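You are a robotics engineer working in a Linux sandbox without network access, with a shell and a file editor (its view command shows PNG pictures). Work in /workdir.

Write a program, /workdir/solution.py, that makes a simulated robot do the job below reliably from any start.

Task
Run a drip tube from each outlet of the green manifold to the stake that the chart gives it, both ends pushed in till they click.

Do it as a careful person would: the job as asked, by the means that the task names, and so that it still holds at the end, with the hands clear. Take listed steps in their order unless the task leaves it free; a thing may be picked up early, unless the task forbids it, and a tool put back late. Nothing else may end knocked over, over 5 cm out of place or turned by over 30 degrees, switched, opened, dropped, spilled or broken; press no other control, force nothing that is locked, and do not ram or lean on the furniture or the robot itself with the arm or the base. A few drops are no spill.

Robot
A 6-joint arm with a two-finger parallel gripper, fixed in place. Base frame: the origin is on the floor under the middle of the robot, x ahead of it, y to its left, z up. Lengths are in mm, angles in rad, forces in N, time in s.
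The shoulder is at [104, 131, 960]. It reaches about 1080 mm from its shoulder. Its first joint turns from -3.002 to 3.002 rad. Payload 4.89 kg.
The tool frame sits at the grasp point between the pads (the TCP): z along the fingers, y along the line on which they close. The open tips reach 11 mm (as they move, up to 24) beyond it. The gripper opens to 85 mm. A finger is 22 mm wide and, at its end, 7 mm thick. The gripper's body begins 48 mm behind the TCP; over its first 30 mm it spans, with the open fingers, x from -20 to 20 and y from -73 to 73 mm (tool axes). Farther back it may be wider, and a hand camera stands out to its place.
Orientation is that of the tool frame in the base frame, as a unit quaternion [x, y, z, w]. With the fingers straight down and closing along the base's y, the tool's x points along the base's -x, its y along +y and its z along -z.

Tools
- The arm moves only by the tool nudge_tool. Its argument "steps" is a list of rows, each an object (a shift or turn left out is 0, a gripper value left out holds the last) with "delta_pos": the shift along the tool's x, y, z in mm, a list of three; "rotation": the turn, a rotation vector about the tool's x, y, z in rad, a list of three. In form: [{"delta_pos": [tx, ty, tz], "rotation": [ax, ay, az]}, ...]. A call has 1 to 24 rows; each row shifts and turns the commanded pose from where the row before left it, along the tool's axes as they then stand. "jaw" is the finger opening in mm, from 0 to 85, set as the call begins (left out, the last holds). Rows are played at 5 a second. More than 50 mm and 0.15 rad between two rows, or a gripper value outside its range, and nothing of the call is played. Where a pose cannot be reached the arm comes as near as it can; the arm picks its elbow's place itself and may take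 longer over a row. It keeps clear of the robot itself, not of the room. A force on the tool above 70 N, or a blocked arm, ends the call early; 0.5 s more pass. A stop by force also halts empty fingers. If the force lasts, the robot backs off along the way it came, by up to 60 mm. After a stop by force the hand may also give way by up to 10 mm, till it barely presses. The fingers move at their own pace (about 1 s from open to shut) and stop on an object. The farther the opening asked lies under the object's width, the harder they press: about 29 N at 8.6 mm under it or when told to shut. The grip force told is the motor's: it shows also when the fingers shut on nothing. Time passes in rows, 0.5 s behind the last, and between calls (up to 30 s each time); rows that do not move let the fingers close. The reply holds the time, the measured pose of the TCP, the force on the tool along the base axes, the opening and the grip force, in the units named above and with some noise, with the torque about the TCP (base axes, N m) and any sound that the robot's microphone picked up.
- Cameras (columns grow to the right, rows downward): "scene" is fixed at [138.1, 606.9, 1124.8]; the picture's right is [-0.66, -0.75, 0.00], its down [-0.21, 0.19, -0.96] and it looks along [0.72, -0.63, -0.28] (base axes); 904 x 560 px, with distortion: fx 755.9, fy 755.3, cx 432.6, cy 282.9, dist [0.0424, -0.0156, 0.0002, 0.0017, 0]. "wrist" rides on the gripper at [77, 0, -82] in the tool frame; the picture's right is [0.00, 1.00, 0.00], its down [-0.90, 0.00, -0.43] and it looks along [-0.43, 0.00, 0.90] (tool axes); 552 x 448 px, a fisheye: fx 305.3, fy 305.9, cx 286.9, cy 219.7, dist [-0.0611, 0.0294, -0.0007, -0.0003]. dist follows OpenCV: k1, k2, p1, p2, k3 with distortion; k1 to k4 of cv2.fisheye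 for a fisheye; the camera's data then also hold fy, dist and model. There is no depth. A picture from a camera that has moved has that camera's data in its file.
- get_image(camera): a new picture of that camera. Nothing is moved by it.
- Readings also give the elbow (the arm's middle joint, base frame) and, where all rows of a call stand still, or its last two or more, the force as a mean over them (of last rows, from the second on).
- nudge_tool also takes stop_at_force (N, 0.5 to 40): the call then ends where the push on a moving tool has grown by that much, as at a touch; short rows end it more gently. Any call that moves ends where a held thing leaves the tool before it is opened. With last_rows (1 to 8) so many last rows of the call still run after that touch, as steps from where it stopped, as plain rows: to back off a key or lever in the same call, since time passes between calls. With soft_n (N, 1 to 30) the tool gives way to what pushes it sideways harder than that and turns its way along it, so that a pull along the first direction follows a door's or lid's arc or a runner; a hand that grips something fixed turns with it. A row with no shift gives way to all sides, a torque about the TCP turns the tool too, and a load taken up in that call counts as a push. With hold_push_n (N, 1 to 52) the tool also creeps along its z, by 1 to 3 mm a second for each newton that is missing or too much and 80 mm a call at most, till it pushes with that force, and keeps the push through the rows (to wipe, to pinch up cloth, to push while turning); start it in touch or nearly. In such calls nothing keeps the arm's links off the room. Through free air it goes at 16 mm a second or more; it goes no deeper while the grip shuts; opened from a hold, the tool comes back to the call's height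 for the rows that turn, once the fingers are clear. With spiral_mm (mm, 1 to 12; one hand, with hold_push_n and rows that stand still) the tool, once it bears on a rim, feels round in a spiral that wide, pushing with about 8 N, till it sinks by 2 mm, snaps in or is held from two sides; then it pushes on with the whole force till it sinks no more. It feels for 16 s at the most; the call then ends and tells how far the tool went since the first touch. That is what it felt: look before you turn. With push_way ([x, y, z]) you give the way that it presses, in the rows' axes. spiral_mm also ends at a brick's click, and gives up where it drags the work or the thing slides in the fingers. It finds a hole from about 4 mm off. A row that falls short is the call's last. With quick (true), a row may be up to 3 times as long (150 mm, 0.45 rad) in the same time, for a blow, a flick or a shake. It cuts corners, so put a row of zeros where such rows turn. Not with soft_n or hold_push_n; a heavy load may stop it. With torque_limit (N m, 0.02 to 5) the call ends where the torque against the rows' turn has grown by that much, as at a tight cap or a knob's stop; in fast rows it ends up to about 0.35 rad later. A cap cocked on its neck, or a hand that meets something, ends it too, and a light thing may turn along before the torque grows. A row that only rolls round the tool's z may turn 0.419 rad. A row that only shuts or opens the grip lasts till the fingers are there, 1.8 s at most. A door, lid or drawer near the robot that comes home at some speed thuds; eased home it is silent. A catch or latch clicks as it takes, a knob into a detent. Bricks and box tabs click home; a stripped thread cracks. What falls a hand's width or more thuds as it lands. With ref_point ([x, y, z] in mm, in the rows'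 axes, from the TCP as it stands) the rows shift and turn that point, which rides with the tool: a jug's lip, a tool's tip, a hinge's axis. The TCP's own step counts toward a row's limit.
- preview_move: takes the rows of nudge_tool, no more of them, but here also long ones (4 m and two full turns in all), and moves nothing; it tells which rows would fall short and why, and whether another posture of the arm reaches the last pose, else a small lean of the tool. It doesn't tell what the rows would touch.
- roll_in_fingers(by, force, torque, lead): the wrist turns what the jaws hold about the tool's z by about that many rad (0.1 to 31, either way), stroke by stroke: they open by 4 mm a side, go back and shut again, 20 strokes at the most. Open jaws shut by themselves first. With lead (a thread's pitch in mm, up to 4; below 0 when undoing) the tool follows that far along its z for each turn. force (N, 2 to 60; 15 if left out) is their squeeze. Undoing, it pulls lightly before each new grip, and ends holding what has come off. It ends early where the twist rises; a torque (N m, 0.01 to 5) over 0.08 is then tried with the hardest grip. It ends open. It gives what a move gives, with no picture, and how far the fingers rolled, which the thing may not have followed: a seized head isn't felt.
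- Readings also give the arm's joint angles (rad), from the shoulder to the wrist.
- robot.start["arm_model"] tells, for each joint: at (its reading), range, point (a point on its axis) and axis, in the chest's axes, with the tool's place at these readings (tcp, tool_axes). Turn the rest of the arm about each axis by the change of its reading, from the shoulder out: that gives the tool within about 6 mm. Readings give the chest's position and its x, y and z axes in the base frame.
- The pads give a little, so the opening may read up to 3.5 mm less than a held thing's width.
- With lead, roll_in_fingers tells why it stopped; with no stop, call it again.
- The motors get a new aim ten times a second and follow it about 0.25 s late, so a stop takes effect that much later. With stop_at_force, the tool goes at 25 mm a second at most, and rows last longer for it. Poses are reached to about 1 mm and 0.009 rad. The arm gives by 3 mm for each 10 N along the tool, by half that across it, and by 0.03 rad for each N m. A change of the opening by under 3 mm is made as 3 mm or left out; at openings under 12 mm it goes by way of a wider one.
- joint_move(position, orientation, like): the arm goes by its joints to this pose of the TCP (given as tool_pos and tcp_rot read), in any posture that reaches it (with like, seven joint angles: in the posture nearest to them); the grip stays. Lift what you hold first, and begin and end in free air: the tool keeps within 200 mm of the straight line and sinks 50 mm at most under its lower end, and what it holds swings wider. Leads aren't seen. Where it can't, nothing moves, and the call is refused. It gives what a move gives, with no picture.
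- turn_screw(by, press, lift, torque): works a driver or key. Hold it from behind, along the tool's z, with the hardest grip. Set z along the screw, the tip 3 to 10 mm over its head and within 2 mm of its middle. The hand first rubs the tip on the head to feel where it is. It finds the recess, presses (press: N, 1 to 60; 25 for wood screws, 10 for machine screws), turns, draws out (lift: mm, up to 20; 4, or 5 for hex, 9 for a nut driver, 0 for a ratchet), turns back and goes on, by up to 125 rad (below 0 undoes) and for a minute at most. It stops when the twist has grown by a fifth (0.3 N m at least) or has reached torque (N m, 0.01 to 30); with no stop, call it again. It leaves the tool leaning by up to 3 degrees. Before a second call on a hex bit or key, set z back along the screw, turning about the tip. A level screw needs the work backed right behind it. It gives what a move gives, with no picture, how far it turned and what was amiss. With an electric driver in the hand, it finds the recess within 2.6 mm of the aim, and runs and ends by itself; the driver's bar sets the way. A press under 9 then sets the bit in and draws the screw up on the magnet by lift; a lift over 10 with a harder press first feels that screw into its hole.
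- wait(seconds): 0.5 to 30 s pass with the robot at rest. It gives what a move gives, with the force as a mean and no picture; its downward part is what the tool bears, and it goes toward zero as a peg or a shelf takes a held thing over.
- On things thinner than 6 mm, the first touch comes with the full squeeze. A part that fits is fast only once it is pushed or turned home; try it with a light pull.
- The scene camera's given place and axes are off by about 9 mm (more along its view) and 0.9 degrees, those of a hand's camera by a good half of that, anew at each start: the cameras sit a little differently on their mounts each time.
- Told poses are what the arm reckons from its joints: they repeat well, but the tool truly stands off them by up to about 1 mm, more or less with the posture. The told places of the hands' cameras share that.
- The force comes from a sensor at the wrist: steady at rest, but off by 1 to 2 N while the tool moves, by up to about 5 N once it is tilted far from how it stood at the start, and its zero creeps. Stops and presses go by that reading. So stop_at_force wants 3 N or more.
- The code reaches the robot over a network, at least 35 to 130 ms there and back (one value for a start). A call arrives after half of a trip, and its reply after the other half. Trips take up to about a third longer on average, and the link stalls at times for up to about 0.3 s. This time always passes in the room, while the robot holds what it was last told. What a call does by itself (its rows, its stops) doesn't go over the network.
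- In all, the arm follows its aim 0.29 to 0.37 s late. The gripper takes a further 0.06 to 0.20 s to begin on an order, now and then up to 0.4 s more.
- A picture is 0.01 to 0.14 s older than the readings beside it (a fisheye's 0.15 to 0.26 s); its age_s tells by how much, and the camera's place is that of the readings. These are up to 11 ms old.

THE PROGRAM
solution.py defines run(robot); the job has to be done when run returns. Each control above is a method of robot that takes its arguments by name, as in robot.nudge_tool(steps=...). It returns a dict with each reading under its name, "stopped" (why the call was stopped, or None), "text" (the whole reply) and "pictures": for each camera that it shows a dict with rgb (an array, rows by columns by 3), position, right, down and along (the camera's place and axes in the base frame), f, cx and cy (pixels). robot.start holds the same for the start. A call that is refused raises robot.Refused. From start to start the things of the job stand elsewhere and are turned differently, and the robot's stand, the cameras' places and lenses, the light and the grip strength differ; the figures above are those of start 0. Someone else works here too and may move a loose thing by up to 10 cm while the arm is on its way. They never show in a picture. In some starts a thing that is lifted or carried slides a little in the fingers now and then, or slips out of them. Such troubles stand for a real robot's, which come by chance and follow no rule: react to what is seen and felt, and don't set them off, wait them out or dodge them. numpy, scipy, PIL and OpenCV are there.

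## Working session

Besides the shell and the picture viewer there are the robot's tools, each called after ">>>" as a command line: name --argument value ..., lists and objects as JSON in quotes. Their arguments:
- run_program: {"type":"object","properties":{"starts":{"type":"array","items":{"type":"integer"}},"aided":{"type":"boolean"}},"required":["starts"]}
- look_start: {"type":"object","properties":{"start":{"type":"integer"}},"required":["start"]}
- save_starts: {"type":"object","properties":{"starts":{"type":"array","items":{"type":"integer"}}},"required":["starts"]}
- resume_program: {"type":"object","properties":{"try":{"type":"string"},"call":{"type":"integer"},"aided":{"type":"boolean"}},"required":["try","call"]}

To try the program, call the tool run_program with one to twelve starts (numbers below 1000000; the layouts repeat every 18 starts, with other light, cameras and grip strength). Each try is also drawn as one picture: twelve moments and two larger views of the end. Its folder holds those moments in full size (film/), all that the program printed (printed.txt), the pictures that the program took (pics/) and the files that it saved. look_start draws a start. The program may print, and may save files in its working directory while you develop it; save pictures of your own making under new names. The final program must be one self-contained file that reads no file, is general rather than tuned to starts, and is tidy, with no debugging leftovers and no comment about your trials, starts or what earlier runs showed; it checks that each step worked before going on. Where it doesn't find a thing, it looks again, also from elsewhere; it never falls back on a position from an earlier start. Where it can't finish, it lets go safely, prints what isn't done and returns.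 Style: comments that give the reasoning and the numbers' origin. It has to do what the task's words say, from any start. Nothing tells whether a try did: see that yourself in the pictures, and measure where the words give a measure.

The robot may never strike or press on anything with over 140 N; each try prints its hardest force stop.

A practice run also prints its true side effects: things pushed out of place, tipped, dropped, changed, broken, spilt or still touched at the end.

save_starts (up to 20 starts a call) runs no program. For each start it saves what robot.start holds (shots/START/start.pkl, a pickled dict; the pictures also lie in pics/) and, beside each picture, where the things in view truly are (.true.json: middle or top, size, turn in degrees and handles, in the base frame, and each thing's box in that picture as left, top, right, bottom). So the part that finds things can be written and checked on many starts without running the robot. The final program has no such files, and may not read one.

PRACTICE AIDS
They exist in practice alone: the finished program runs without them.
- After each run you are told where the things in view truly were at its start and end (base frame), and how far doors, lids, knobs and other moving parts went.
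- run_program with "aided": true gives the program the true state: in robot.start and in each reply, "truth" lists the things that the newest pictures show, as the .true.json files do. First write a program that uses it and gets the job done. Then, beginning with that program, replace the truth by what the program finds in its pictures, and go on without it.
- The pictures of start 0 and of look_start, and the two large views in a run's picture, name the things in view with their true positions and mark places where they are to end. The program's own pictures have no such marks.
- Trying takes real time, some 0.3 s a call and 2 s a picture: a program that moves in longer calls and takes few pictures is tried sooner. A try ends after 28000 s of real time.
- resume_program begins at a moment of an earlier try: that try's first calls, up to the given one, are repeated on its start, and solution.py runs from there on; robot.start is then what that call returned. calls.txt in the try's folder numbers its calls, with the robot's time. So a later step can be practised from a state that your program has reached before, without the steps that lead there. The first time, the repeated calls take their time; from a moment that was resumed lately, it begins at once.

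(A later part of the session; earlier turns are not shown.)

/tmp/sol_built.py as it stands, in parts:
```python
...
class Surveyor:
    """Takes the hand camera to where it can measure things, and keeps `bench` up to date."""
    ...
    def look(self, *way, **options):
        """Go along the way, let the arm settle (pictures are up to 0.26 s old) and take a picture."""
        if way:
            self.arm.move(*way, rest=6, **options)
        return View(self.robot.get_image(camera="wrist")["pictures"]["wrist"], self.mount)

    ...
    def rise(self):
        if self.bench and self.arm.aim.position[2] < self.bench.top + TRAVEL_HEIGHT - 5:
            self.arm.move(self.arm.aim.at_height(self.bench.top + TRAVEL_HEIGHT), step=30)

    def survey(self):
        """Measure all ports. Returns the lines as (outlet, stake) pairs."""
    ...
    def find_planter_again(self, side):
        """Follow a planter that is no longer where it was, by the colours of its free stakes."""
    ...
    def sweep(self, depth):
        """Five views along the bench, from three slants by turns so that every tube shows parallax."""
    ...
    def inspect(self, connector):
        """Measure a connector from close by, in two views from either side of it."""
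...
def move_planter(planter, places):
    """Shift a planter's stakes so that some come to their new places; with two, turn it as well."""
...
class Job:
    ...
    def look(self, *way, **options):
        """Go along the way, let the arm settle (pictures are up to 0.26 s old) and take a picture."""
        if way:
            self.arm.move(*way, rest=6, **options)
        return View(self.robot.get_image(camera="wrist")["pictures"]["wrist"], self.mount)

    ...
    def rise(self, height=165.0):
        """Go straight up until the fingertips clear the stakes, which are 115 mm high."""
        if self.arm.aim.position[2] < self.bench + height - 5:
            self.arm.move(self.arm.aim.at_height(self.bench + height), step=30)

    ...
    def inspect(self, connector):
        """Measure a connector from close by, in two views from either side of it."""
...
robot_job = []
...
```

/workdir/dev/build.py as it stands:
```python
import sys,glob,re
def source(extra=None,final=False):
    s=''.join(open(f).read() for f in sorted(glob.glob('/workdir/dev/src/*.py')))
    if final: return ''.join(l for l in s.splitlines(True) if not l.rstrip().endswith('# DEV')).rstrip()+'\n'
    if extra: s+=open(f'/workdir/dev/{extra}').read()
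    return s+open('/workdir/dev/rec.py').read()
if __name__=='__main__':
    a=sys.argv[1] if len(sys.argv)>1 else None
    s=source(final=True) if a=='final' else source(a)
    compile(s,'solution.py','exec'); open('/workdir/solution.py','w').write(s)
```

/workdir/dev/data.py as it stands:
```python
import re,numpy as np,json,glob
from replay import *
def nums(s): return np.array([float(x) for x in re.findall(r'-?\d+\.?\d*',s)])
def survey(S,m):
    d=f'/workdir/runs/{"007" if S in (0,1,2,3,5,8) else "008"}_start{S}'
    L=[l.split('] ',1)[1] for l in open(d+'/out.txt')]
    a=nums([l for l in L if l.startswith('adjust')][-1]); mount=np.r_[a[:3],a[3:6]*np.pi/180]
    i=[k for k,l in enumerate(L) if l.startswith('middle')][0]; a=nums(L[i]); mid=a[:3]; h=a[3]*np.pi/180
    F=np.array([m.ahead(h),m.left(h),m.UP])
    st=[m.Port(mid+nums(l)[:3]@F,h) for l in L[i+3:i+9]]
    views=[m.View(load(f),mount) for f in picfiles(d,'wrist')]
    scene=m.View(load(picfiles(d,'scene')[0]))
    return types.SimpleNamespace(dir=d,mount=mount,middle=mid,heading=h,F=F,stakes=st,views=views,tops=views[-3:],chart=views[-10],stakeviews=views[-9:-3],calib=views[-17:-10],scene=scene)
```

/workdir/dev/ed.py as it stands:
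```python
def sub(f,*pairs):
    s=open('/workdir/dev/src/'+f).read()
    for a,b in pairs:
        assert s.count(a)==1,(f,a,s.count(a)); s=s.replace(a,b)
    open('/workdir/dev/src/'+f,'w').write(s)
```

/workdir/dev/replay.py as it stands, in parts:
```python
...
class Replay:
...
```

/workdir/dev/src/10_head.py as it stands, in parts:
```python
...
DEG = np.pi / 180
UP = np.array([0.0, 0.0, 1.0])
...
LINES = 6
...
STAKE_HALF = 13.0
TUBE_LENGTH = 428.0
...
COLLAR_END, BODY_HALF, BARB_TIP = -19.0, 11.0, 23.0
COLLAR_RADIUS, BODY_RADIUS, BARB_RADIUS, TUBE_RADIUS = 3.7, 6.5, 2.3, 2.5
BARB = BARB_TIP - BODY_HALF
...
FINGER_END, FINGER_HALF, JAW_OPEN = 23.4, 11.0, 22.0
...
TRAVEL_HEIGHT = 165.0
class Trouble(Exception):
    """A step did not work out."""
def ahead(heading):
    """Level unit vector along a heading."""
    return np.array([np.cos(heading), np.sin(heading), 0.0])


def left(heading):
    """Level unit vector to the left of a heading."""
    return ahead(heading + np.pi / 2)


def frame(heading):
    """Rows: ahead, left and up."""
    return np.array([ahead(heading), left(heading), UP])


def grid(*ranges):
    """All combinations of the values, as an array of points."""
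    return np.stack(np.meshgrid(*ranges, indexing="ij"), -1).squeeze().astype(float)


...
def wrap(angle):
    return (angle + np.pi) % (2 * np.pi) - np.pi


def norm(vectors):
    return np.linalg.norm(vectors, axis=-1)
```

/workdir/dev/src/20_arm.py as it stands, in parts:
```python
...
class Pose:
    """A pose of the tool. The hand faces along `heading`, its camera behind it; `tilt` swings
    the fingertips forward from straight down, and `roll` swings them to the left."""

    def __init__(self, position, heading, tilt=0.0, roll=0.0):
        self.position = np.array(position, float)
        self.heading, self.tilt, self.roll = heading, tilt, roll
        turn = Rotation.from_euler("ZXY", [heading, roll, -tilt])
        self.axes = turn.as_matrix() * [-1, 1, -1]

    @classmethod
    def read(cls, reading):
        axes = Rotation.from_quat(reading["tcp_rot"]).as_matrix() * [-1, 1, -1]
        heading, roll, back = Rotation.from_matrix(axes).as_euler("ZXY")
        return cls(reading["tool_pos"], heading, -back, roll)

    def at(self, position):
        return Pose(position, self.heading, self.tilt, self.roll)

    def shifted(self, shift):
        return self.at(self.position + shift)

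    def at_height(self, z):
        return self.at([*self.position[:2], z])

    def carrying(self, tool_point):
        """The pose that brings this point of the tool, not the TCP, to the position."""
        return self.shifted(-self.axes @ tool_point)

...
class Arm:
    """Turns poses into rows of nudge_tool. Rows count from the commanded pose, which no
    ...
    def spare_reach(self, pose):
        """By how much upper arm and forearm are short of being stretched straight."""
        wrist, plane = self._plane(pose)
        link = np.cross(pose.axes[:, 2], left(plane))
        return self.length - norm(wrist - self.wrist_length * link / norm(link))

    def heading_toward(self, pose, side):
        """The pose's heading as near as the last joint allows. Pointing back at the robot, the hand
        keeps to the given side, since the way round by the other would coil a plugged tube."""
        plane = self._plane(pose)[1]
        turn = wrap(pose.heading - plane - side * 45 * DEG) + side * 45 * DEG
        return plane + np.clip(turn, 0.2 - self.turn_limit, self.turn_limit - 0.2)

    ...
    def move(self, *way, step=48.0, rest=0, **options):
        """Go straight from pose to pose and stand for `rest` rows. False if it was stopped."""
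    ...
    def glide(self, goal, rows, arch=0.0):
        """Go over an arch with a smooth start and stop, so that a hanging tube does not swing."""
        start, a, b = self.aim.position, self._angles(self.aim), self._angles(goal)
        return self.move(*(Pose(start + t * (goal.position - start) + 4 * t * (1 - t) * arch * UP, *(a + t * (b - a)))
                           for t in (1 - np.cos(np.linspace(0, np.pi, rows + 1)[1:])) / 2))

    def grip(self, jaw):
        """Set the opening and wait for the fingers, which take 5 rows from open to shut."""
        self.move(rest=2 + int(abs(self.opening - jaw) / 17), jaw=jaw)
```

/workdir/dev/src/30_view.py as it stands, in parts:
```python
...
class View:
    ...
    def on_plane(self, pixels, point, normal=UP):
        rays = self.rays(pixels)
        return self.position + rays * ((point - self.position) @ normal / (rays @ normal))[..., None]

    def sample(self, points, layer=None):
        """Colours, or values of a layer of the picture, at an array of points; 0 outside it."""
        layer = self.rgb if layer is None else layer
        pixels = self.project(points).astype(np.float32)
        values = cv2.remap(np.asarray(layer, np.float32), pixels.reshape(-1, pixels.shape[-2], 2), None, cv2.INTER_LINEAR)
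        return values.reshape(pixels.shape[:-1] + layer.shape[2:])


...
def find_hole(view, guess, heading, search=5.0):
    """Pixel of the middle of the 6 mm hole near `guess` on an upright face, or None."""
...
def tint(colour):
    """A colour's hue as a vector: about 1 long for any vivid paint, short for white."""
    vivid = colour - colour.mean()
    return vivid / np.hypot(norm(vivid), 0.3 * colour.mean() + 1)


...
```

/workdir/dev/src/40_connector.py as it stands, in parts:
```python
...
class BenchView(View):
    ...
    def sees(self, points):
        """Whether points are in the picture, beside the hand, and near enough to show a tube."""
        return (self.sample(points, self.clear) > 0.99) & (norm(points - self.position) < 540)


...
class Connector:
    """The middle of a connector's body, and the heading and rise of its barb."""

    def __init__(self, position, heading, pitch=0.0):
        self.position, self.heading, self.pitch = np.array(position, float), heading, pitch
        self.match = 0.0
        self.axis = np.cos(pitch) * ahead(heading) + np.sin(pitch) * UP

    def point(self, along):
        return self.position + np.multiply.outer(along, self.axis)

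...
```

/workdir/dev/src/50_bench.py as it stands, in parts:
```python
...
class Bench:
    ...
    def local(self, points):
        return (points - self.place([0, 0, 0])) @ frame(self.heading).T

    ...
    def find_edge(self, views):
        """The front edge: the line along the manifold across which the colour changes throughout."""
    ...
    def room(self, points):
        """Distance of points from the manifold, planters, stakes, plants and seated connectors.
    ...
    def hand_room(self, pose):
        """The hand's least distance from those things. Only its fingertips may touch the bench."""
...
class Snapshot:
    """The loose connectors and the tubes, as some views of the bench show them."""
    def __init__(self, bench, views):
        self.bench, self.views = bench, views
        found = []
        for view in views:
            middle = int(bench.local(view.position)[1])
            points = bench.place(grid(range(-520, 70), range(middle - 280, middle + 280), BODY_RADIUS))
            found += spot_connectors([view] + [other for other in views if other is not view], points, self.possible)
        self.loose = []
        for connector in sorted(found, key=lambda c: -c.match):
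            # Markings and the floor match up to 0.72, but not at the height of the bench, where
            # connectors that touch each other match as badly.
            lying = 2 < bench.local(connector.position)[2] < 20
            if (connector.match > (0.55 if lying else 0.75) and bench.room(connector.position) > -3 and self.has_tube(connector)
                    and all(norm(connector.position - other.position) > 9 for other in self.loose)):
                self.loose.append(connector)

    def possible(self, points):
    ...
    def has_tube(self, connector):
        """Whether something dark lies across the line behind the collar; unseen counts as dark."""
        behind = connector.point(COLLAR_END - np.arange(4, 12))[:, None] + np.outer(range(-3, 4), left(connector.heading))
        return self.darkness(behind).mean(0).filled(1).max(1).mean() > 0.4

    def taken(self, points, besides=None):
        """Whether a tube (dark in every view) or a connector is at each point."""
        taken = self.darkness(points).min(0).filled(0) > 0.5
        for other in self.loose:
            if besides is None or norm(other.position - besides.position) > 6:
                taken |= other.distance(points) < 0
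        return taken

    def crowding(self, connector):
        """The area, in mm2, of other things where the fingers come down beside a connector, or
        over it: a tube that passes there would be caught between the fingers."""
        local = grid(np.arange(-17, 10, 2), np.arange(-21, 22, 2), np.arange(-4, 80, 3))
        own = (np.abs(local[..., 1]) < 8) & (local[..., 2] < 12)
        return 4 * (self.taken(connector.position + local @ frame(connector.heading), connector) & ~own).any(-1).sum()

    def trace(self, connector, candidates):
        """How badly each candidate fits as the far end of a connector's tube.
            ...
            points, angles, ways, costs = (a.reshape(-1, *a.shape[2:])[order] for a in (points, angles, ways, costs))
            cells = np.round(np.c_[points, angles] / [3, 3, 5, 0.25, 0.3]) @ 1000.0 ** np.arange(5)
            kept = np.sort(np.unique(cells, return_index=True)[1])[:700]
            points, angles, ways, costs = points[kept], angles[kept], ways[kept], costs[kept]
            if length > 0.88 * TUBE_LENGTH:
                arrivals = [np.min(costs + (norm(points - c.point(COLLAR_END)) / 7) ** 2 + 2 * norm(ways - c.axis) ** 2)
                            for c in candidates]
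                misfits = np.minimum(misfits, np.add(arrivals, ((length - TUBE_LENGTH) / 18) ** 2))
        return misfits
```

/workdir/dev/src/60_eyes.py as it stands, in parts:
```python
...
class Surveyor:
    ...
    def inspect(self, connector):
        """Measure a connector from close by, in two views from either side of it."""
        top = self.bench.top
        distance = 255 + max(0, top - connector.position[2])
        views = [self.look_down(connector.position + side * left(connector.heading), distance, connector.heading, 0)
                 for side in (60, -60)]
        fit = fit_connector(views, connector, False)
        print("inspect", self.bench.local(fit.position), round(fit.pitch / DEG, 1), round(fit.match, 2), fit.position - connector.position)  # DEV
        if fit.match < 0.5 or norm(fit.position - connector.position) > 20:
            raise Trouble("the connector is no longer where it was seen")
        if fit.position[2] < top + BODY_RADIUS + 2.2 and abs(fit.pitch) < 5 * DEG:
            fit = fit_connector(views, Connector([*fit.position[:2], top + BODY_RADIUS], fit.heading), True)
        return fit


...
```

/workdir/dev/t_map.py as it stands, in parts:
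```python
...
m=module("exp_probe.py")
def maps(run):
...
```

```bash
cd /workdir/dev; cat > src/70_job.py <<'E'

# ---------------------------------------------------------------------------- the job

def seat(tilt):
    """Where the middle of a held connector belongs, in the tool frame: the fingertips' rear
    corner 0.7 mm over the bench as it is picked up, their front corner 5 mm behind its face."""
    along, up = np.array([-np.cos(tilt), 0, np.sin(tilt)]), np.array([-np.sin(tilt), 0, -np.cos(tilt)])
    return (along * (along @ [-FINGER_HALF, 0, FINGER_END] + 5 - BODY_HALF)
            + up * (up @ [FINGER_HALF, 0, FINGER_END] + BODY_RADIUS - 0.7))


class Grasp:
    """A connector in the fingers: the hand's tilt against it, and its points in the tool frame."""

    def __init__(self, connector, pose, view):
        self.tilt = pose.tilt - connector.pitch
        self.axis = np.array([-np.cos(self.tilt), 0, np.sin(self.tilt)])
        self.middle = (connector.position - pose.position) @ pose.axes * [1, 0, 1]
        self.tip = self.middle + BARB_TIP * self.axis
        self.firm = self.tilt < 33 * DEG and norm(self.middle - seat(self.tilt)) < 3.5
        self.collar = self.find_collar(pose, view)

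    def find_collar(self, pose, view):
        """Where along the axis the black tube gives way to the grey collar, in the hand's picture."""
        along = COLLAR_END + np.arange(-10, 8, 0.25)
        strip = self.middle + grid(along, np.arange(-2.5, 3, 0.5)) @ [self.axis, [0, 1, 0]] - [0, 0, TUBE_RADIUS]
        darkest = view.sample(pose.point(strip)).max(2).min(1)
        return along[ndimage.gaussian_filter1d(darkest, 2, order=1).argmax()]

    def slid(self, pose, view):
        """How far the connector has slid back in the fingers since it was taken."""
        return self.collar - self.find_collar(pose, view)

    def at_port(self, port, *offset, roll=0.0):
        """The pose that holds the connector in line with a port, its tip at an offset from it."""
        return Pose(port.point(*offset), port.heading, self.tilt, roll).carrying(self.tip)


class Job:
    """Each round begins with a new look at the bench and plugs in one end. After a mishap
    the hand lays down what it holds, and the next round goes on from what it then sees."""

    def __init__(self, robot):
        self.arm = Arm(robot)
        self.eyes = Surveyor(robot, self.arm)
        self.bench = self.snapshot = None
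        self.lines = []
        self.grasp = None       # what the hand holds,
        self.spot = None        # and where it lays that down if it has to
        self.bystanders = []    # the other tubes' connectors, when the current tube was taken
        self.failures = []      # places where a connector could not be taken

    def unfinished(self):
        return [line for line in self.lines if not all(port.plugged for port in line)]

    def work(self):
        lines = self.eyes.survey()
        bench = self.bench = self.eyes.bench
        # One side first, so that the other side's connectors stay uncovered, and the inner
        # stakes first, so that each further tube's free end lands outside the finished ones.
        self.lines = sorted(lines, key=lambda line: (-bench.side(line[1]), abs(bench.local(line[1].position)[1])))
        self.take_stock()
        for _ in range(6 * LINES):
            if not self.unfinished():
                break
            outlet, stake = self.unfinished()[0]
            try:
                if outlet.plugged or stake.plugged:
                    self.finish_line(outlet, stake)
                else:
                    self.begin_line(outlet, stake)
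            except Trouble as trouble:
                print(f"Trying again at {outlet.name}: {trouble}.")
            self.let_go()
            self.take_stock()

    def take_stock(self):
        """Look over the bench, and check that the planters and the plugged ends are in place."""
        bench = self.bench
        self.snapshot = Snapshot(bench, self.eyes.sweep(-150))
        print("map", self.arm.heard, [(*bench.local(c.position).round().astype(int), round(wrap(c.heading - bench.heading) / DEG), round(c.match, 2)) for c in self.snapshot.loose])  # DEV
        for side in (1, -1):
            planter = bench.planter(side)
            if not all(stake.plugged for stake in planter) and not self.snapshot.shows(planter):
                print("PLANTER MOVED")  # DEV
                self.eyes.find_planter_again(side)
        for port in bench.outlets + bench.stakes:
            if port.plugged and not self.snapshot.has_tube(Connector.seated(port)):
                print(f"The tube has come out of {port.name}.")
                port.plugged = False

    def begin_line(self, outlet, stake):
        connector, far_end = self.choose_tube()
        self.bystanders = [c for c in self.snapshot.loose if c not in (connector, far_end)]
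        side = self.bench.side(stake)
        landing = self.landing_spot(outlet, side)
        self.spot = self.open_spot(connector)
        self.take(connector, outlet, side)
        self.spot = connector
        self.lift_clear(far_end.position if far_end else connector.point(-TUBE_LENGTH))
        self.lay(outlet, landing)
        self.spot = self.lying(-100, self.bench.local(outlet.position)[1] - side * 40, -side * 45 * DEG)
        self.plug(outlet)

    def finish_line(self, outlet, stake):
        plugged, free = (outlet, stake) if outlet.plugged else (stake, outlet)
        side = np.sign((free.position - plugged.position) @ left(self.bench.heading))
        connector = self.far_end(plugged)
        self.spot = self.landing_spot(plugged, side)
        self.take(connector, free, side)
        if free is stake:
            self.sight_socket(stake, side)
        else:
            self.carry(self.grasp.at_port(outlet, -40, 0, 45), 20, 60)
        self.plug(free)

    # ---- choosing

    def choose_tube(self):
        """A connector and its tube's far end. Tubes at the back go first, before finished lines
        cover them, above all those that lie too close to something for an upright hand."""
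        loose = self.snapshot.loose
        if not loose:
            self.look_over_edge()
            loose = self.snapshot.loose
        if not loose:
            raise Trouble("no loose tube is in sight")
        partners = self.snapshot.pair(loose)
        poses = {c: self.grasp_pose(c, 0) for c in loose}
        hemmed = {c: poses[c] is None or poses[c].roll != 0 for c in loose}

        def cost(c):
            # In the unit of crowding, mm2: one tube across the fingers' way makes about 120.
            ends = [c, partners[c] or c]
            return (self.snapshot.crowding(c) + 2000 * (poses[c] is None) + 150 * hemmed[c] + 100 * (partners[c] is None)
                    + 4 * abs(c.position[2] - self.bench.top - BODY_RADIUS) + 500 * max(0, 0.88 - c.match)
                    + 250 * sum(norm(c.position - place) < 15 for place in self.failures)
                    - 0.5 * min(self.bench.local(end.position)[0] for end in ends) - 300 * all(hemmed[end] for end in ends))

        best = min(loose, key=cost)
        print("A", self.bench.local(best.position).round(), partners[best] and self.bench.local(partners[best].position).round(), round(cost(best)), self.snapshot.crowding(best), hemmed[best], "unpaired", sum(p is None for p in partners.values()))  # DEV
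        return best, partners[best]

    def far_end(self, port):
        """The loose end of the tube in a port. Connectors that lay still while it was laid are unlikely."""
        for look_again in (False, True):
            if look_again:
                self.look_over_edge()
            seated, loose = Connector.seated(port), self.snapshot.loose
            doubts = [12 * any(norm(c.position - other.position) < 8 for other in self.bystanders) for c in loose]
            end = self.snapshot.pair([seated] + loose, [0] + doubts)[seated]
            print("B", end and (self.bench.local(end.position).round(), round(wrap(end.heading - self.bench.heading) / DEG), self.snapshot.crowding(end)), np.sort(self.snapshot.trace(seated, loose) + doubts)[:3])  # DEV
            if end:
                return end
        raise Trouble("the tube's loose end is not in sight")

    def look_over_edge(self):
        self.snapshot = Snapshot(self.bench, self.snapshot.views + self.eyes.sweep(self.bench.edge - 50))

    def lying(self, depth, aside, turn):
        return Connector(self.bench.place([depth, aside, BODY_RADIUS]), self.bench.heading + turn)

    def clearest(self, spots, spread):
        """The spot with the least clutter within `spread`; of equals, the first."""
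        area = grid(range(-30 - spread, 20 + spread, 3), range(-22 - spread // 2, 23 + spread // 2, 3), range(-4, 50, 4))
        return min(spots, key=lambda spot: self.snapshot.taken(spot.position + area @ frame(spot.heading)).any(-1).sum() // 8
                   + max(0, 85 + spread - self.bench.room(spot.position)))

    def landing_spot(self, port, side):
        """Where the far end of a tube in a port lies at ease, well inside the bench's edge."""
        aside = self.bench.local(port.position)[1] + side * 330
        return self.clearest([self.lying(self.bench.edge + margin, aside, side * 90 * DEG)
                              for margin in (120, 135, 105, 150, 90, 75)], 30)

    def open_spot(self, connector):
        """A place near a connector where an upright hand can take it."""
        depth, aside, _ = self.bench.local(connector.position)
        way = np.sign(connector.axis @ left(self.bench.heading))
        depth = np.clip(depth, self.bench.edge + 100, -120)
        return self.clearest([self.lying(depth + a, np.clip(aside + way * b, -450, 450), way * 90 * DEG)
                              for b in (0, 40, 80, 120) for a in (0, 20, -20, -40)], 0)

    def tilt_for(self, position, heading, rolls=(0,)):
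        """The least tilt that brings a connector in the fingers to a place."""
        for tilt in np.arange(4, 30) * DEG:
            if all(self.arm.spare_reach(Pose(position, heading, tilt, r).carrying(seat(tilt))) > 12 for r in rolls):
                break
        return tilt

    def grasp_pose(self, connector, tilt):
        """The most upright pose, from this tilt on, that takes a connector and touches nothing else."""
        pitch = connector.pitch if abs(connector.position[2] - self.bench.top - BODY_RADIUS) > 1.5 else 0.0
        for roll, more in sorted(itertools.product(range(-35, 36, 5), range(0, 31, 10)), key=lambda a: 3 * abs(a[0]) + a[1]):
            lean = np.clip(max(tilt, 4 * DEG) + pitch, -50 * DEG, 40 * DEG) + more * DEG
            pose = Pose(connector.position, connector.heading, lean, roll * DEG).carrying(seat(lean - pitch))
            if self.arm.spare_reach(pose) > 8 and self.bench.hand_room(pose) > 4:
                return pose
        return None

    # ---- handling

    def take(self, connector, port, side):
        """Pick a connector up by its body, the hand tilted enough to reach the port with it."""
        arm, top = self.arm, self.bench.top
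        self.failures.append(connector.position)
        connector = self.eyes.inspect(connector)
        tilt = self.tilt_for(port.point(-5), port.heading, (-12 * DEG, 12 * DEG))
        pose = self.grasp_pose(connector, tilt)
        if pose is None or pose.roll:
            pose = self.grasp_pose(connector, 0)
        if pose is None:
            raise Trouble("there is no room for the hand at the connector")
        middle = (connector.position - pose.position) @ pose.axes
        pose = Pose(connector.position, arm.heading_toward(pose, side), pose.tilt, pose.roll).carrying(middle)
        # A leaning hand gets deeper the less it is open; a hanging connector may sway.
        jaw = 18 if pose.roll else 32 if connector.position[2] < top else JAW_OPEN
        back = -pose.axes[:, 2]
        arm.move(pose.shifted(60 * back).at_height(top + TRAVEL_HEIGHT), jaw=jaw)
        arm.move(pose.shifted(60 * back), step=20)
        if not arm.move(pose.shifted((9 + 12 * abs(pose.roll)) * back), step=5, stop_at_force=6):
            raise Trouble("the hand met something on its way down")
        # The bench's height is felt: the fingertips touch it and come up again by 1 mm.
        touched = not arm.move(pose.shifted(-3 * back), step=1, stop_at_force=4)
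        arm.move(arm.aim.shifted(back) if touched else pose)
        arm.grip(0)
        grasp = Grasp(connector, arm.pose, self.eyes.look())
        print("take", touched, arm.opening, grasp.middle - seat(grasp.tilt), "tilt", round(grasp.tilt / DEG), "roll", round(pose.roll / DEG), "collar", grasp.collar)  # DEV
        if not -3 < arm.opening - 2 * BODY_RADIUS < 1.2:
            raise Trouble("the fingers did not close on the connector alone")
        self.grasp = grasp
        lifted = arm.aim.shifted(30 * back)
        if not arm.move(lifted, lifted.at_height(max(lifted.position[2], top + 55)), stop_at_force=6):
            self.spot = connector
            raise Trouble("the connector is caught")
        self.failures.pop()
        if not grasp.firm or arm.spare_reach(grasp.at_port(port, BARB + 5)) < 5:
            raise Trouble("the connector sits badly in the fingers")

    def check_hold(self):
        if self.arm.opening < 2 * BODY_RADIUS - 3:
            raise Trouble("the connector slipped out of the fingers")

    def carry(self, goal, rows, arch=0.0):
        arrived = self.arm.glide(goal, rows, arch)
        self.check_hold()
        if not arrived:
            raise Trouble("the hand was stopped on its way")

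    def lift_clear(self, far_end):
        """Peel the tube out of the heap until it hangs over its far end. The barb points steeply
        up, as the tube is stiff. A planter slides at about 10 N, so the pull ends well before."""
        depth, aside, _ = self.bench.local(far_end)
        place = [np.clip(depth, self.bench.edge + 140, -130), np.clip(aside, -250, 250), TUBE_LENGTH + 72]
        free = self.arm.move(Pose(self.bench.place(place), self.bench.heading, 60 * DEG), step=10, stop_at_force=6)
        print("lift", free, self.arm.opening, self.arm.force, self.arm.reading["stopped"])  # DEV
        self.eyes.robot.get_image(camera="scene")  # DEV
        self.check_hold()
        if not free:
            raise Trouble("the tube is caught")

    def lay(self, outlet, landing):
        """Set the far end down at the landing spot and lay the tube from there to the outlet.
        That end hangs 35 mm behind the hand, and is dragged inward by 50 mm on the way."""
        outward = ahead(landing.heading)
        over = landing.position + 35 * ahead(self.bench.heading) + 50 * outward
        print("landing", self.bench.local(landing.position))  # DEV
        self.carry(self.arm.aim.at(over).at_height(self.bench.top + TUBE_LENGTH + 62), 24)
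        self.carry(self.grasp.at_port(outlet, -40, 0, 45).shifted(-45 * outward), 24, 20)

    def sight_socket(self, stake, side):
        """Measure a planter anew, as every push shifts it. The camera looks under the raised fingers."""
        planter = self.bench.planter(self.bench.side(stake))
        self.carry(Pose(stake.point(-25, -side * 35, 75), stake.heading, 33 * DEG).carrying(self.grasp.tip), 20, 30)
        view = self.eyes.look(self.arm.aim)
        pixels = {s: find_hole(view, s.position, s.heading, 18) for s in planter if not s.plugged}
        if pixels[stake] is None:
            self.let_go()
            self.eyes.find_planter_again(self.bench.side(stake))
            raise Trouble("the planter has moved")
        move_planter(planter, {s: view.on_plane(pixel, s.position) for s, pixel in pixels.items() if pixel is not None})
        stake.position = view.on_plane(pixels[stake], stake.position)

    def plug(self, port):
        """Push the held connector in until it clicks."""
        arm, grasp = self.arm, self.grasp
        view = self.eyes.look(grasp.at_port(port, -17, 0, 30), grasp.at_port(port, -15), step=15)
        self.check_hold()
        pixel = find_hole(view, port.position, port.heading, 4)  # DEV
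        print("before", port.name, grasp.slid(arm.pose, view), None if pixel is None else frame(port.heading) @ (view.on_plane(pixel, port.position) - port.position))  # DEV
        if abs(grasp.slid(arm.pose, view)) > 2:
            raise Trouble("the connector has slid in the fingers")
        idle, depth = arm.force, 1.0
        arm.heard = ""
        arm.move(grasp.at_port(port, -3), step=4)
        try:
            for _ in range(3):
                depth = self.push(port, depth, idle)
                slid = grasp.slid(arm.pose, self.eyes.look(grasp.at_port(port, depth)))
                print("pushed", port.name, arm.heard, round(depth, 1), "slid", slid)  # DEV
                if "snap" in arm.heard:
                    port.plugged, self.grasp = True, None
                    return
                # The fingers creep forward on the connector until they meet the port's face.
                if slid > 1.5:
                    depth -= slid
                    arm.grip(JAW_OPEN - 3)
                    arm.move(grasp.at_port(port, depth))
                    arm.grip(0)
            raise Trouble("the connector did not click")
        except Trouble:
            arm.move(*(grasp.at_port(port, d, roll=r * DEG) for d, r in ((8, 12), (2, -12), (-4, 12), (-12, -12), (-30, 0))))
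            raise

    def push(self, port, depth, idle):
        """Push on from a depth of the tip, until the click or for 14 twists. Returns the depth.

        The arm gives 0.3 mm per N, so the lead of the aim sets the push. A barb takes up to 35 N,
        mostly by friction, which twisting cuts to a third; a loose planter bears only 10 N."""
        arm, grasp = self.arm, self.grasp
        easy, twist = (6, 30) if port in self.bench.stakes else (22, 12)
        rolls = [r for r in np.arange(-twist, twist + 1) * DEG if arm.spare_reach(grasp.at_port(port, 20, roll=r)) > 3] or [0]

        def go(depth, *rolls):
            arm.move(*(grasp.at_port(port, depth, roll=roll) for roll in (*rolls, 0)), rest=2)
            self.check_hold()
            log.append((round(depth, 1), len(rolls), *(frame(port.heading) @ (arm.pose.point(grasp.tip) - port.position)).round(1), *(frame(port.heading) @ (idle - arm.force)).round(1)))  # DEV
            return np.array([arm.pose.point(grasp.tip) - port.position, idle - arm.force]) @ ahead(port.heading)

        log = []  # DEV
        twists, force, limit = 0, 0.0, max(depth, BARB) + 8
        while True:
            twists += twists > 0 or force > easy
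            depth += 0.5 if force > easy else 1.0 if force > easy - 2 else 2.0
            way = (rolls[0], rolls[-1]) if twists else ()
            reached, force = go(depth, *way)
            if "snap" in arm.heard:
                # The click comes up to a millimetre before the shoulder meets the face.
                go(depth + 1.5)  # DEV
                print("  log", log)  # DEV
                return go(depth + 1.5)[0]
            if (force > 14 and reached < 2.5) or force > 38 or twists >= 14 or reached > limit:
                # A barb that is in the hole holds against a pull; one that missed it does not.
                print("  log", log)  # DEV
                if go(reached - 2.5)[1] > -1.5:
                    raise Trouble("the barb missed the hole")
                return reached

    def let_go(self):
        """Lay down whatever is held, open the fingers and take the hand up."""
        arm, grasp, spot = self.arm, self.grasp, self.spot
        if grasp and arm.opening > 2:
            tilt = np.clip(grasp.tilt, self.tilt_for(spot.position, spot.heading), 30 * DEG)
            pose = Pose(spot.position, spot.heading, tilt).carrying(grasp.middle)
            print("put down", self.bench.local(spot.position))  # DEV
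            arm.glide(pose.shifted(35 * UP), 16, 10)
            arm.move(pose.shifted(2 * UP), step=3, stop_at_force=5)
        self.grasp = None
        if arm.opening < JAW_OPEN - 2:
            arm.grip(JAW_OPEN)
        if self.bench and arm.aim.position[2] < self.bench.top + TRAVEL_HEIGHT - 20:
            arm.move(arm.aim.shifted(-30 * arm.aim.axes[:, 2]), step=12)
        self.eyes.rise()


def run(robot):
    job = Job(robot)
    robot_job.append(job)  # DEV
    try:
        job.work()
    except (Trouble, robot.Refused) as trouble:
        print(f"Stopped: {trouble}.")
        job.let_go()
    missing = [port.name for line in job.lines for port in line if not port.plugged]
    if missing or not job.lines:
        print("Not done: no tube is seated in " + (", ".join(missing) or "any port") + ".")
    else:
        print("All lines are run, and every end has clicked.")
E
python3 - <<'E'
import sys; sys.path.insert(0,'/workdir/dev')
from ed import sub
sub('40_connector.py',('''    def point(self, along):''','''    @classmethod
    def seated(cls, port):
        return cls(port.point(-BODY_HALF), port.heading)

    def point(self, along):'''))
sub('50_bench.py',('''    def taken(self''','''    def shows(self, stakes):
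        """Whether the stakes' tops show their colours where they should be."""
        tops = np.array([stake.point(STAKE_HALF, 0, STAKE_HALF) for stake in stakes])
        gaps = [norm(tint(colour) - stake.tint) for view in self.views
                for stake, colour, seen in zip(stakes, view.sample(tops), view.sees(tops)) if seen]
        print("shows", np.round(gaps, 2)) if np.mean(np.less(gaps, 0.35)) < 0.9 else 0  # DEV
        return sum(gap < 0.35 for gap in gaps) >= 0.6 * len(gaps)

    def taken(self'''),
('''        return misfits
''','''        return misfits

    def pair(self, connectors, doubts=0):
        """Each connector's far end, or None. True pairs have misfits under 5. `doubts` are
        added to those of the first connector."""
        misfits = np.array([self.trace(connector, connectors) for connector in connectors])
        misfits = np.minimum(misfits, misfits.T)
        misfits[0] += doubts
        misfits[:, 0] += doubts
        np.fill_diagonal(misfits, 20)
        return {connectors[i]: connectors[j] if i != j else None for i, j in zip(*linear_sum_assignment(misfits))}
'''))
E
cat > t_choose.py <<'E'
from t_map import *
for run in sys.argv[1:]:
    for k,(p,b,views) in enumerate(maps(run)):
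        if k not in (0,1,4,6): continue
        t=time.time(); b.find_edge(views); j=m.Job(Replay(run)); j.bench=j.eyes.bench=b; j.snapshot=m.Snapshot(b,views)
        if k==1: j.far_end(b.outlets[0]); continue
        c,f=j.choose_tube(); t1=time.time()
        print(run,p,b.local(j.open_spot(c).position),[b.local(j.landing_spot(b.outlets[i],s).position).round()[:2] for i,s in ((3,1),(2,-1))],t1-t,time.time()-t1)
        if k==0:
            print([round(j.tilt_for(q.point(-5),q.heading,(-.21,.21))/m.DEG) for q in b.outlets+b.stakes])
            print([(*b.local(c.position)[:2].round(),(lambda p:p and (round(p.tilt/m.DEG),round(p.roll/m.DEG)))(j.grasp_pose(c,0))) for c in j.snapshot.loose])
E
python3 t_choose.py 11_0 11_2 > /tmp/o1 2>&1 & python3 t_choose.py 11_17 11_9 > /tmp/o2 2>&1; wait; cat /tmp/o1 /tmp/o2
```

```text
A [-59. 264.   7.] [ -62. -194.    7.] 33 0 False unpaired 3
11_0 21 [-100.    264.36    6.5 ] [array([-188.,  312.]), array([-173., -312.])] 13.585705518722534 0.25676894187927246
[4, 4, 4, 4, 4, 4, 22, 12, 5, 4, 4, 4]
[(-86.0, -264.0, (4, 15)), (-62.0, -194.0, (14, 25)), (-25.0, -35.0, None), (-59.0, 264.0, (4, 0)), (-134.0, 285.0, (4, 0)), (-117.0, -172.0, (4, 0)), (-181.0, 144.0, (4, 0)), (-122.0, 381.0, (4, 0)), (-94.0, -233.0, None), (-119.0, 191.0, (4, 0)), (-197.0, 253.0, (4, 0)), (-225.0, -312.0, (-4, 0)), (-277.0, -193.0, (4, 0)), (-62.0, -241.0, None), (34.0, -115.0, None)]
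B (array([-231.,  414.,    9.]), 87, 0) [  2.51 249.   279.84]
A [-118.  186.    7.] [ -88. -271.    7.] 62 0 False unpaired 1
11_0 69 [-160.    265.79    6.5 ] [array([-159.,  312.]), array([-174., -312.])] 9.695809125900269 0.20184040069580078
A [-225. -312.    9.] [-178.  143.    7.] 122 0 False unpaired 0
11_0 93 [-187.   -311.94    6.5 ] [array([-157.,  312.]), array([-187., -312.])] 7.319462299346924 0.1722395420074463
A [-100.  307.    8.] [ -30. -132.    9.] 56 0 False unpaired 2
11_2 21 [-140.    346.59    6.5 ] [array([-203.,  312.]), array([-203., -312.])] 16.529916524887085 0.25035810470581055
[4, 4, 4, 4, 4, 4, 4, 4, 4, 4, 4, 4]
[(-100.0, 307.0, (17, 0)), (-101.0, 224.0, (14, 0)), (-76.0, -225.0, (8, 20)), (-191.0, 97.0, (4, 0)), (-129.0, -178.0, (0, 0)), (-107.0, -225.0, (-25, 0)), (-153.0, 280.0, (4, 0)), (-89.0, -340.0, (-5, 5)), (-30.0, -132.0, (26, 5)), (-152.0, -341.0, (-2, 0)), (-237.0, 107.0, (4, 0)), (-214.0, -259.0, (-2, 0)), (-292.0, 179.0, (4, 0)), (-112.0, 217.0, None)]
B (array([-254.,  407.,   10.]), 94, 0) [  2.52 385.02 613.78]
A [-102.  225.    8.] [ -76. -227.    8.] -39 52 True unpaired 3
11_2 68 [-160.    225.06    6.5 ] [array([-173.,  312.]), array([-173., -312.])] 13.745036602020264 0.22543597221374512
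A [-101.  225.    8.] [ -76. -227.    8.] -41 52 True unpaired 4
11_2 92 [-160.    304.69    6.5 ] [array([-188.,  312.]), array([-188., -312.])] 12.898808002471924 0.20838403701782227
A [-107.  329.    8.] [ -38. -124.    8.] 59 0 False unpaired 1
11_17 21 [-140.    329.06    6.5 ] [array([-219.,  312.]), array([-234., -312.])] 13.679038286209106 0.2214498519897461
[4, 4, 4, 4, 4, 4, 4, 4, 4, 4, 4, 4]
[(-90.0, -244.0, (4, 0)), (-38.0, -124.0, (15, 10)), (-25.0, -192.0, None), (-107.0, 329.0, (4, 0)), (-122.0, -279.0, (4, 0)), (-196.0, 228.0, (-2, 0)), (-185.0, -207.0, (4, 0)), (-166.0, 250.0, (4, 0)), (-77.0, 176.0, (4, 0)), (-179.0, -310.0, (-3, 0)), (-175.0, 131.0, (4, 0))]
B (array([-234.,  411.,    9.]), 88, 0) [  1.83 325.74 389.61]
A [-78. 208.   7.] [-135. -240.    9.] 71 0 False unpaired 1
11_17 66 [-120.    207.66    6.5 ] [array([-234.,  312.]), array([-234., -312.])] 13.66383171081543 0.21712446212768555
A [-178. -310.    8.] [-174.  132.    7.] 96 0 False unpaired 0
11_17 90 [-218.17 -310.14    6.5 ] [array([-174.,  312.]), array([-219., -312.])] 11.821253299713135 0.20564770698547363
A [-38. 253.   8.] [ -61. -197.    8.] 37 0 False unpaired 0
11_9 21 [-120.    252.92    6.5 ] [array([-204.,  312.]), array([-204., -312.])] 13.321884632110596 0.22354412078857422
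[4, 4, 4, 4, 4, 4, 4, 4, 4, 4, 4, 4]
[(-106.0, 191.0, (4, 0)), (-85.0, -262.0, (-2, 15)), (-66.0, 284.0, (-2, 0)), (-61.0, -197.0, None), (-164.0, -265.0, (-8, 0)), (-133.0, -168.0, (6, 0)), (-38.0, 253.0, (-1, 0)), (-16.0, 147.0, (4, -20)), (-248.0, -123.0, (7, 0)), (-216.0, 170.0, (6, 0)), (-152.0, 323.0, (-4, 0)), (-235.0, -258.0, (2, 0))]
B (array([-236.,  413.,   10.]), 87, 0) [  4.94 148.98 639.73]
A [-106.  191.    7.] [ -84. -263.    8.] 56 0 False unpaired 0
11_9 69 [-120.    270.51    6.5 ] [array([-204.,  312.]), array([-204., -312.])] 10.756500959396362 0.19340991973876953
A [  7. 359.   8.] None 103 0 False unpaired 1
11_9 92 [-120.    358.88    6.5 ] [array([-204.,  312.]), array([-189., -312.])] 9.23546838760376 0.18732666969299316
```

```bash
cd /workdir/dev; python3 - <<'E'
from ed import sub
sub('50_bench.py',('''            lying = 2 < bench.local(connector.position)[2] < 20
            if (connector.match > (0.55 if lying else 0.75) and bench.room(connector.position) > -3 and self.has_tube(connector)
                    and all(norm(connector.position - other.position) > 9 for other in self.loose)):
                self.loose.append(connector)
''','''            height, room = connector.position[2] - bench.top, bench.room(connector.position)
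            if (connector.match > (0.55 if 2 < height < 20 and room > 5 else 0.75) and height < 130 and room > -3
                    and self.has_tube(connector) and all(norm(connector.position - c.position) > 9 for c in self.loose)):
                self.loose.append(connector.laid_on(bench.top) if 2 < height < 10.5 else connector)
'''))
sub('40_connector.py',('''    def __init__(self, position, heading, pitch=0.0):
        self.position, self.heading, self.pitch = np.array(position, float), heading, pitch
        self.match = 0.0
''','''    def __init__(self, position, heading, pitch=0.0, match=0.0):
        self.position, self.heading, self.pitch, self.match = np.array(position, float), heading, pitch, match
'''),('''    def point(self, along):''','''    def laid_on(self, top):
        return Connector([*self.position[:2], top + BODY_RADIUS], self.heading, 0.0, self.match)

    def point(self, along):'''))
sub('60_eyes.py',("Connector([*fit.position[:2], top + BODY_RADIUS], fit.heading)","fit.laid_on(top)"))
sub('70_job.py',('''        pitch = connector.pitch if abs(connector.position[2] - self.bench.top - BODY_RADIUS) > 1.5 else 0.0
''','''        pitch = connector.pitch
'''),("self.bench.hand_room(pose) > 4:","self.bench.hand_room(pose) > (1.5 if roll else 3):"))
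E
python3 build.py
```

```text
(no output)
```

>>> run_program --starts '[0,2,4,7,11,17]'

```text
start 0: the program ran to its end; ended at 2394 s after 971 calls; force stops 0; side effects: none; picture: runs/017_start0/film.png
truly, at the start (base frame, mm): drip tube middle [715.0, -48.0, 739.0]; tube connector middle [726.0, 183.0, 743.0], turned 9.0 degrees; tube connector middle [700.0, -278.0, 743.0], turned -180.0 degrees; drip tube middle [694.0, 64.0, 739.0]; tube connector middle [706.0, 291.0, 743.0], turned -167.0 degrees; tube connector middle [643.0, -161.0, 743.0], turned -13.0 degrees; drip tube middle [807.0, 2.0, 743.0]; tube connector middle [787.0, 232.0, 743.0], turned -166.0 degrees; tube connector middle [836.0, -226.0, 743.0], turned -2.0 degrees; drip tube middle [880.0, 228.0, 739.0]; tube connector middle [776.0, 421.0, 743.0], turned -145.0 degrees; tube connector middle [888.0, 5.0, 743.0], turned -9.0 degrees; drip tube middle [794.0, 95.0, 739.0]; tube connector middle [768.0, 325.0, 743.0], turned 19.0 degrees; tube connector middle [801.0, -135.0, 743.0], turned 131.0 degrees; drip tube middle [849.0, 76.0, 739.0]
truly, at the end (base frame, mm): drip tube middle [714.0, -48.0, 739.0]; tube connector middle [726.0, 182.0, 743.0], turned 18.0 degrees; tube connector middle [700.0, -278.0, 743.0], turned 178.0 degrees; drip tube middle [693.0, 64.0, 739.0]; tube connector middle [695.0, 290.0, 743.0], turned -160.0 degrees; tube connector middle [642.0, -161.0, 743.0], turned -12.0 degrees; drip tube middle [806.0, 2.0, 743.0]; tube connector middle [787.0, 232.0, 743.0], turned -169.0 degrees; tube connector middle [835.0, -226.0, 743.0], turned -2.0 degrees; drip tube middle [880.0, 228.0, 739.0]; tube connector middle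 [777.0, 422.0, 743.0], turned -147.0 degrees; tube connector middle [888.0, 5.0, 743.0], turned -5.0 degrees; drip tube middle [794.0, 95.0, 739.0]; tube connector middle [768.0, 325.0, 743.0], turned 22.0 degrees; tube connector middle [802.0, -135.0, 743.0], turned 19.0 degrees; drip tube middle [834.0, 150.0, 752.0]

start 2: the program ran to its end; ended at 2972 s after 971 calls; force stops 0; side effects: none; picture: runs/017_start2/film.png
truly, at the start (base frame, mm): drip tube middle [643.0, -141.0, 735.0]; tube connector middle [624.0, 87.0, 737.0], turned -172.0 degrees; tube connector middle [675.0, -370.0, 737.0], turned 2.0 degrees; drip tube middle [631.0, -57.0, 734.0]; tube connector middle [574.0, 162.0, 737.0], turned -170.0 degrees; tube connector middle [619.0, -283.0, 737.0], turned 147.0 degrees; drip tube middle [729.0, -147.0, 735.0]; tube connector middle [668.0, 73.0, 737.0], turned -141.0 degrees; tube connector middle [738.0, -374.0, 737.0], turned -4.0 degrees; drip tube middle [715.0, 21.0, 734.0]; tube connector middle [721.0, 252.0, 737.0], turned 35.0 degrees; tube connector middle [710.0, -210.0, 737.0], turned 82.0 degrees; drip tube middle [741.0, -35.0, 736.0]; tube connector middle [768.0, 193.0, 737.0], turned 172.0 degrees; tube connector middle [761.0, -261.0, 737.0], turned 13.0 degrees; drip tube middle [761.0, 50.0, 735.0]
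truly, at the end (base frame, mm): drip tube middle [685.0, 141.0, 750.0]; tube connector middle [665.0, 341.0, 737.0], turned -24.0 degrees; tube connector middle [846.0, 14.0, 770.0], turned 88.0 degrees; drip tube middle [628.0, -57.0, 734.0]; tube connector middle [580.0, 167.0, 737.0], turned -176.0 degrees; tube connector middle [623.0, -284.0, 737.0], turned 13.0 degrees; drip tube middle [723.0, -133.0, 734.0]; tube connector middle [702.0, 97.0, 737.0], turned 93.0 degrees; tube connector middle [750.0, -362.0, 737.0], turned 11.0 degrees; drip tube middle [709.0, 137.0, 772.0]; tube connector middle [776.0, 262.0, 832.0], turned -70.0 degrees; tube connector middle [849.0, 50.0, 770.0], turned -101.0 degrees; drip tube middle [719.0, 62.0, 767.0]; tube connector middle [840.0, -58.0, 770.0], turned 85.0 degrees; tube connector middle [793.0, 192.0, 832.0], turned 105.0 degrees; drip tube middle [635.0, 89.0, 734.0]

start 4: the program ran to its end; ended at 1824 s after 849 calls; force stops 0; side effects: none; picture: runs/017_start4/film.png
truly, at the start (base frame, mm): drip tube middle [721.0, -13.0, 738.0]; tube connector middle [688.0, 211.0, 740.0], turned -155.0 degrees; tube connector middle [673.0, -227.0, 740.0], turned -32.0 degrees; drip tube middle [707.0, 91.0, 736.0]; tube connector middle [730.0, 321.0, 740.0], turned 126.0 degrees; tube connector middle [681.0, -138.0, 740.0], turned 154.0 degrees; drip tube middle [778.0, -48.0, 737.0]; tube connector middle [754.0, 181.0, 740.0], turned 12.0 degrees; tube connector middle [783.0, -275.0, 740.0], turned -161.0 degrees; drip tube middle [905.0, 91.0, 736.0]; tube connector middle [907.0, 322.0, 740.0], turned 159.0 degrees; tube connector middle [902.0, -140.0, 740.0], turned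 5.0 degrees; drip tube middle [834.0, -32.0, 738.0]; tube connector middle [887.0, 189.0, 740.0], turned -22.0 degrees; tube connector middle [848.0, -257.0, 740.0], turned -168.0 degrees; drip tube middle [832.0, 135.0, 737.0]
truly, at the end (base frame, mm): drip tube middle [809.0, -49.0, 772.0]; tube connector middle [914.0, 58.0, 773.0], turned -81.0 degrees; tube connector middle [912.0, -153.0, 835.0], turned -96.0 degrees; drip tube middle [831.0, 245.0, 788.0]; tube connector middle [915.0, 94.0, 773.0], turned 19.0 degrees; tube connector middle [937.0, 382.0, 835.0], turned 92.0 degrees; drip tube middle [815.0, 235.0, 777.0]; tube connector middle [934.0, 310.0, 835.0], turned -87.0 degrees; tube connector middle [915.0, 130.0, 773.0], turned -92.0 degrees; drip tube middle [905.0, 91.0, 736.0]; tube connector middle [907.0, 322.0, 740.0], turned 161.0 degrees; tube connector middle [902.0, -140.0, 740.0], turned 5.0 degrees; drip tube middle [821.0, 137.0, 770.0]; tube connector middle [933.0, 238.0, 835.0], turned -86.0 degrees; tube connector middle [914.0, 22.0, 773.0], turned 94.0 degrees; drip tube middle [805.0, -123.0, 780.0]

start 7: the program ran to its end; ended at 1555 s after 700 calls; force stops 0; side effects: none; picture: runs/017_start7/film.png
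truly, at the start (base frame, mm): drip tube middle [621.0, 19.0, 737.0]; tube connector middle [642.0, 247.0, 740.0], turned 144.0 degrees; tube connector middle [642.0, -209.0, 740.0], turned -177.0 degrees; drip tube middle [683.0, 197.0, 737.0]; tube connector middle [639.0, 419.0, 740.0], turned 35.0 degrees; tube connector middle [656.0, -28.0, 740.0], turned 156.0 degrees; drip tube middle [754.0, 81.0, 737.0]; tube connector middle [731.0, 311.0, 740.0], turned 110.0 degrees; tube connector middle [777.0, -149.0, 740.0], turned 115.0 degrees; drip tube middle [744.0, 215.0, 739.0]; tube connector middle [652.0, 424.0, 740.0], turned 31.0 degrees; tube connector middle [796.0, -4.0, 740.0], turned -159.0 degrees; drip tube middle [841.0, 0.0, 737.0]; tube connector middle [845.0, 230.0, 740.0], turned 118.0 degrees; tube connector middle [809.0, -228.0, 740.0], turned 5.0 degrees; drip tube middle [829.0, 196.0, 737.0]
truly, at the end (base frame, mm): drip tube middle [767.0, -24.0, 773.0]; tube connector middle [878.0, 83.0, 773.0], turned 70.0 degrees; tube connector middle [869.0, -121.0, 835.0], turned -90.0 degrees; drip tube middle [769.0, 39.0, 768.0]; tube connector middle [863.0, -49.0, 835.0], turned 88.0 degrees; tube connector middle [876.0, 155.0, 774.0], turned -131.0 degrees; drip tube middle [765.0, 321.0, 774.0]; tube connector middle [873.0, 411.0, 835.0], turned -37.0 degrees; tube connector middle [873.0, 227.0, 774.0], turned -100.0 degrees; drip tube middle [782.0, 341.0, 791.0]; tube connector middle [873.0, 191.0, 774.0], turned -93.0 degrees; tube connector middle [876.0, 482.0, 835.0], turned -94.0 degrees; drip tube middle [776.0, -73.0, 783.0]; tube connector middle [878.0, 47.0, 774.0], turned 105.0 degrees; tube connector middle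 [875.0, -193.0, 836.0], turned 95.0 degrees; drip tube middle [773.0, 238.0, 768.0]

start 11: the program ran to its end; ended at 2981 s after 1302 calls; force stops 0; side effects: none; picture: runs/017_start11/film.png
truly, at the start (base frame, mm): drip tube middle [662.0, 102.0, 736.0]; tube connector middle [612.0, 325.0, 739.0], turned -163.0 degrees; tube connector middle [655.0, -125.0, 739.0], turned -4.0 degrees; drip tube middle [700.0, 99.0, 736.0]; tube connector middle [720.0, 327.0, 739.0], turned 0.0 degrees; tube connector middle [670.0, -127.0, 739.0], turned 4.0 degrees; drip tube middle [729.0, -48.0, 736.0]; tube connector middle [731.0, 180.0, 739.0], turned -12.0 degrees; tube connector middle [774.0, -273.0, 739.0], turned -163.0 degrees; drip tube middle [770.0, 102.0, 738.0]; tube connector middle [817.0, 325.0, 740.0], turned -109.0 degrees; tube connector middle [737.0, -120.0, 739.0], turned 22.0 degrees; drip tube middle [828.0, 38.0, 736.0]; tube connector middle [805.0, 268.0, 739.0], turned 48.0 degrees; tube connector middle [855.0, -191.0, 739.0], turned 118.0 degrees; drip tube middle [834.0, 152.0, 737.0]
truly, at the end (base frame, mm): drip tube middle [662.0, 102.0, 736.0]; tube connector middle [612.0, 325.0, 739.0], turned -163.0 degrees; tube connector middle [655.0, -125.0, 739.0], turned -3.0 degrees; drip tube middle [701.0, 99.0, 736.0]; tube connector middle [719.0, 329.0, 739.0], turned 42.0 degrees; tube connector middle [670.0, -128.0, 739.0], turned 11.0 degrees; drip tube middle [817.0, 273.0, 773.0]; tube connector middle [886.0, 175.0, 773.0], turned -61.0 degrees; tube connector middle [954.0, 377.0, 834.0], turned 121.0 degrees; drip tube middle [740.0, 282.0, 749.0]; tube connector middle [678.0,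 497.0, 739.0], turned 6.0 degrees; tube connector middle [889.0, 139.0, 772.0], turned -96.0 degrees; drip tube middle [827.0, 38.0, 736.0]; tube connector middle [798.0, 267.0, 739.0], turned 6.0 degrees; tube connector middle [856.0, -191.0, 739.0], turned -173.0 degrees; drip tube middle [843.0, 193.0, 775.0]
  return _methods._mean(a, axis=axis, dtype=dtype,
  ret = ret.dtype.type(ret / rcount)

start 17: the program ran to its end; ended at 1320 s after 583 calls; force stops 0; side effects: none; picture: runs/017_start17/film.png
truly, at the start (base frame, mm): drip tube middle [742.0, 141.0, 744.0]; tube connector middle [688.0, 366.0, 746.0], turned 16.0 degrees; tube connector middle [801.0, -82.0, 746.0], turned -158.0 degrees; drip tube middle [645.0, 51.0, 743.0]; tube connector middle [637.0, 281.0, 746.0], turned 74.0 degrees; tube connector middle [662.0, -179.0, 746.0], turned 147.0 degrees; drip tube middle [689.0, -56.0, 743.0]; tube connector middle [638.0, 162.0, 746.0], turned 35.0 degrees; tube connector middle [678.0, -282.0, 746.0], turned -1.0 degrees; drip tube middle [701.0, 46.0, 745.0]; tube connector middle [608.0, 257.0, 746.0], turned -83.0 degrees; tube connector middle [820.0, -147.0, 746.0], turned -11.0 degrees; drip tube middle [763.0, 16.0, 743.0]; tube connector middle [807.0, 240.0, 746.0], turned 163.0 degrees; tube connector middle [760.0, -207.0, 746.0], turned 138.0 degrees; drip tube middle [733.0, -14.0, 746.0]
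truly, at the end (base frame, mm): drip tube middle [708.0, 122.0, 777.0]; tube connector middle [818.0, 27.0, 779.0], turned -79.0 degrees; tube connector middle [810.0, 223.0, 841.0], turned 110.0 degrees; drip tube middle [722.0, -56.0, 776.0]; tube connector middle [834.0, -147.0, 841.0], turned 87.0 degrees; tube connector middle [814.0, 63.0, 779.0], turned 127.0 degrees; drip tube middle [699.0, 224.0, 792.0]; tube connector middle [785.0, 365.0, 841.0], turned 59.0 degrees; tube connector middle [811.0, 99.0, 779.0], turned 99.0 degrees; drip tube middle [733.0, -180.0, 792.0]; tube connector middle [825.0, -45.0, 779.0], turned 79.0 degrees; tube connector middle [848.0, -291.0, 841.0], turned -85.0 degrees; drip tube middle [726.0, -129.0, 783.0]; tube connector middle [842.0, -219.0, 841.0], turned 90.0 degrees; tube connector middle [821.0, -9.0, 779.0], turned -99.0 degrees; drip tube middle [691.0, 205.0, 784.0]
```

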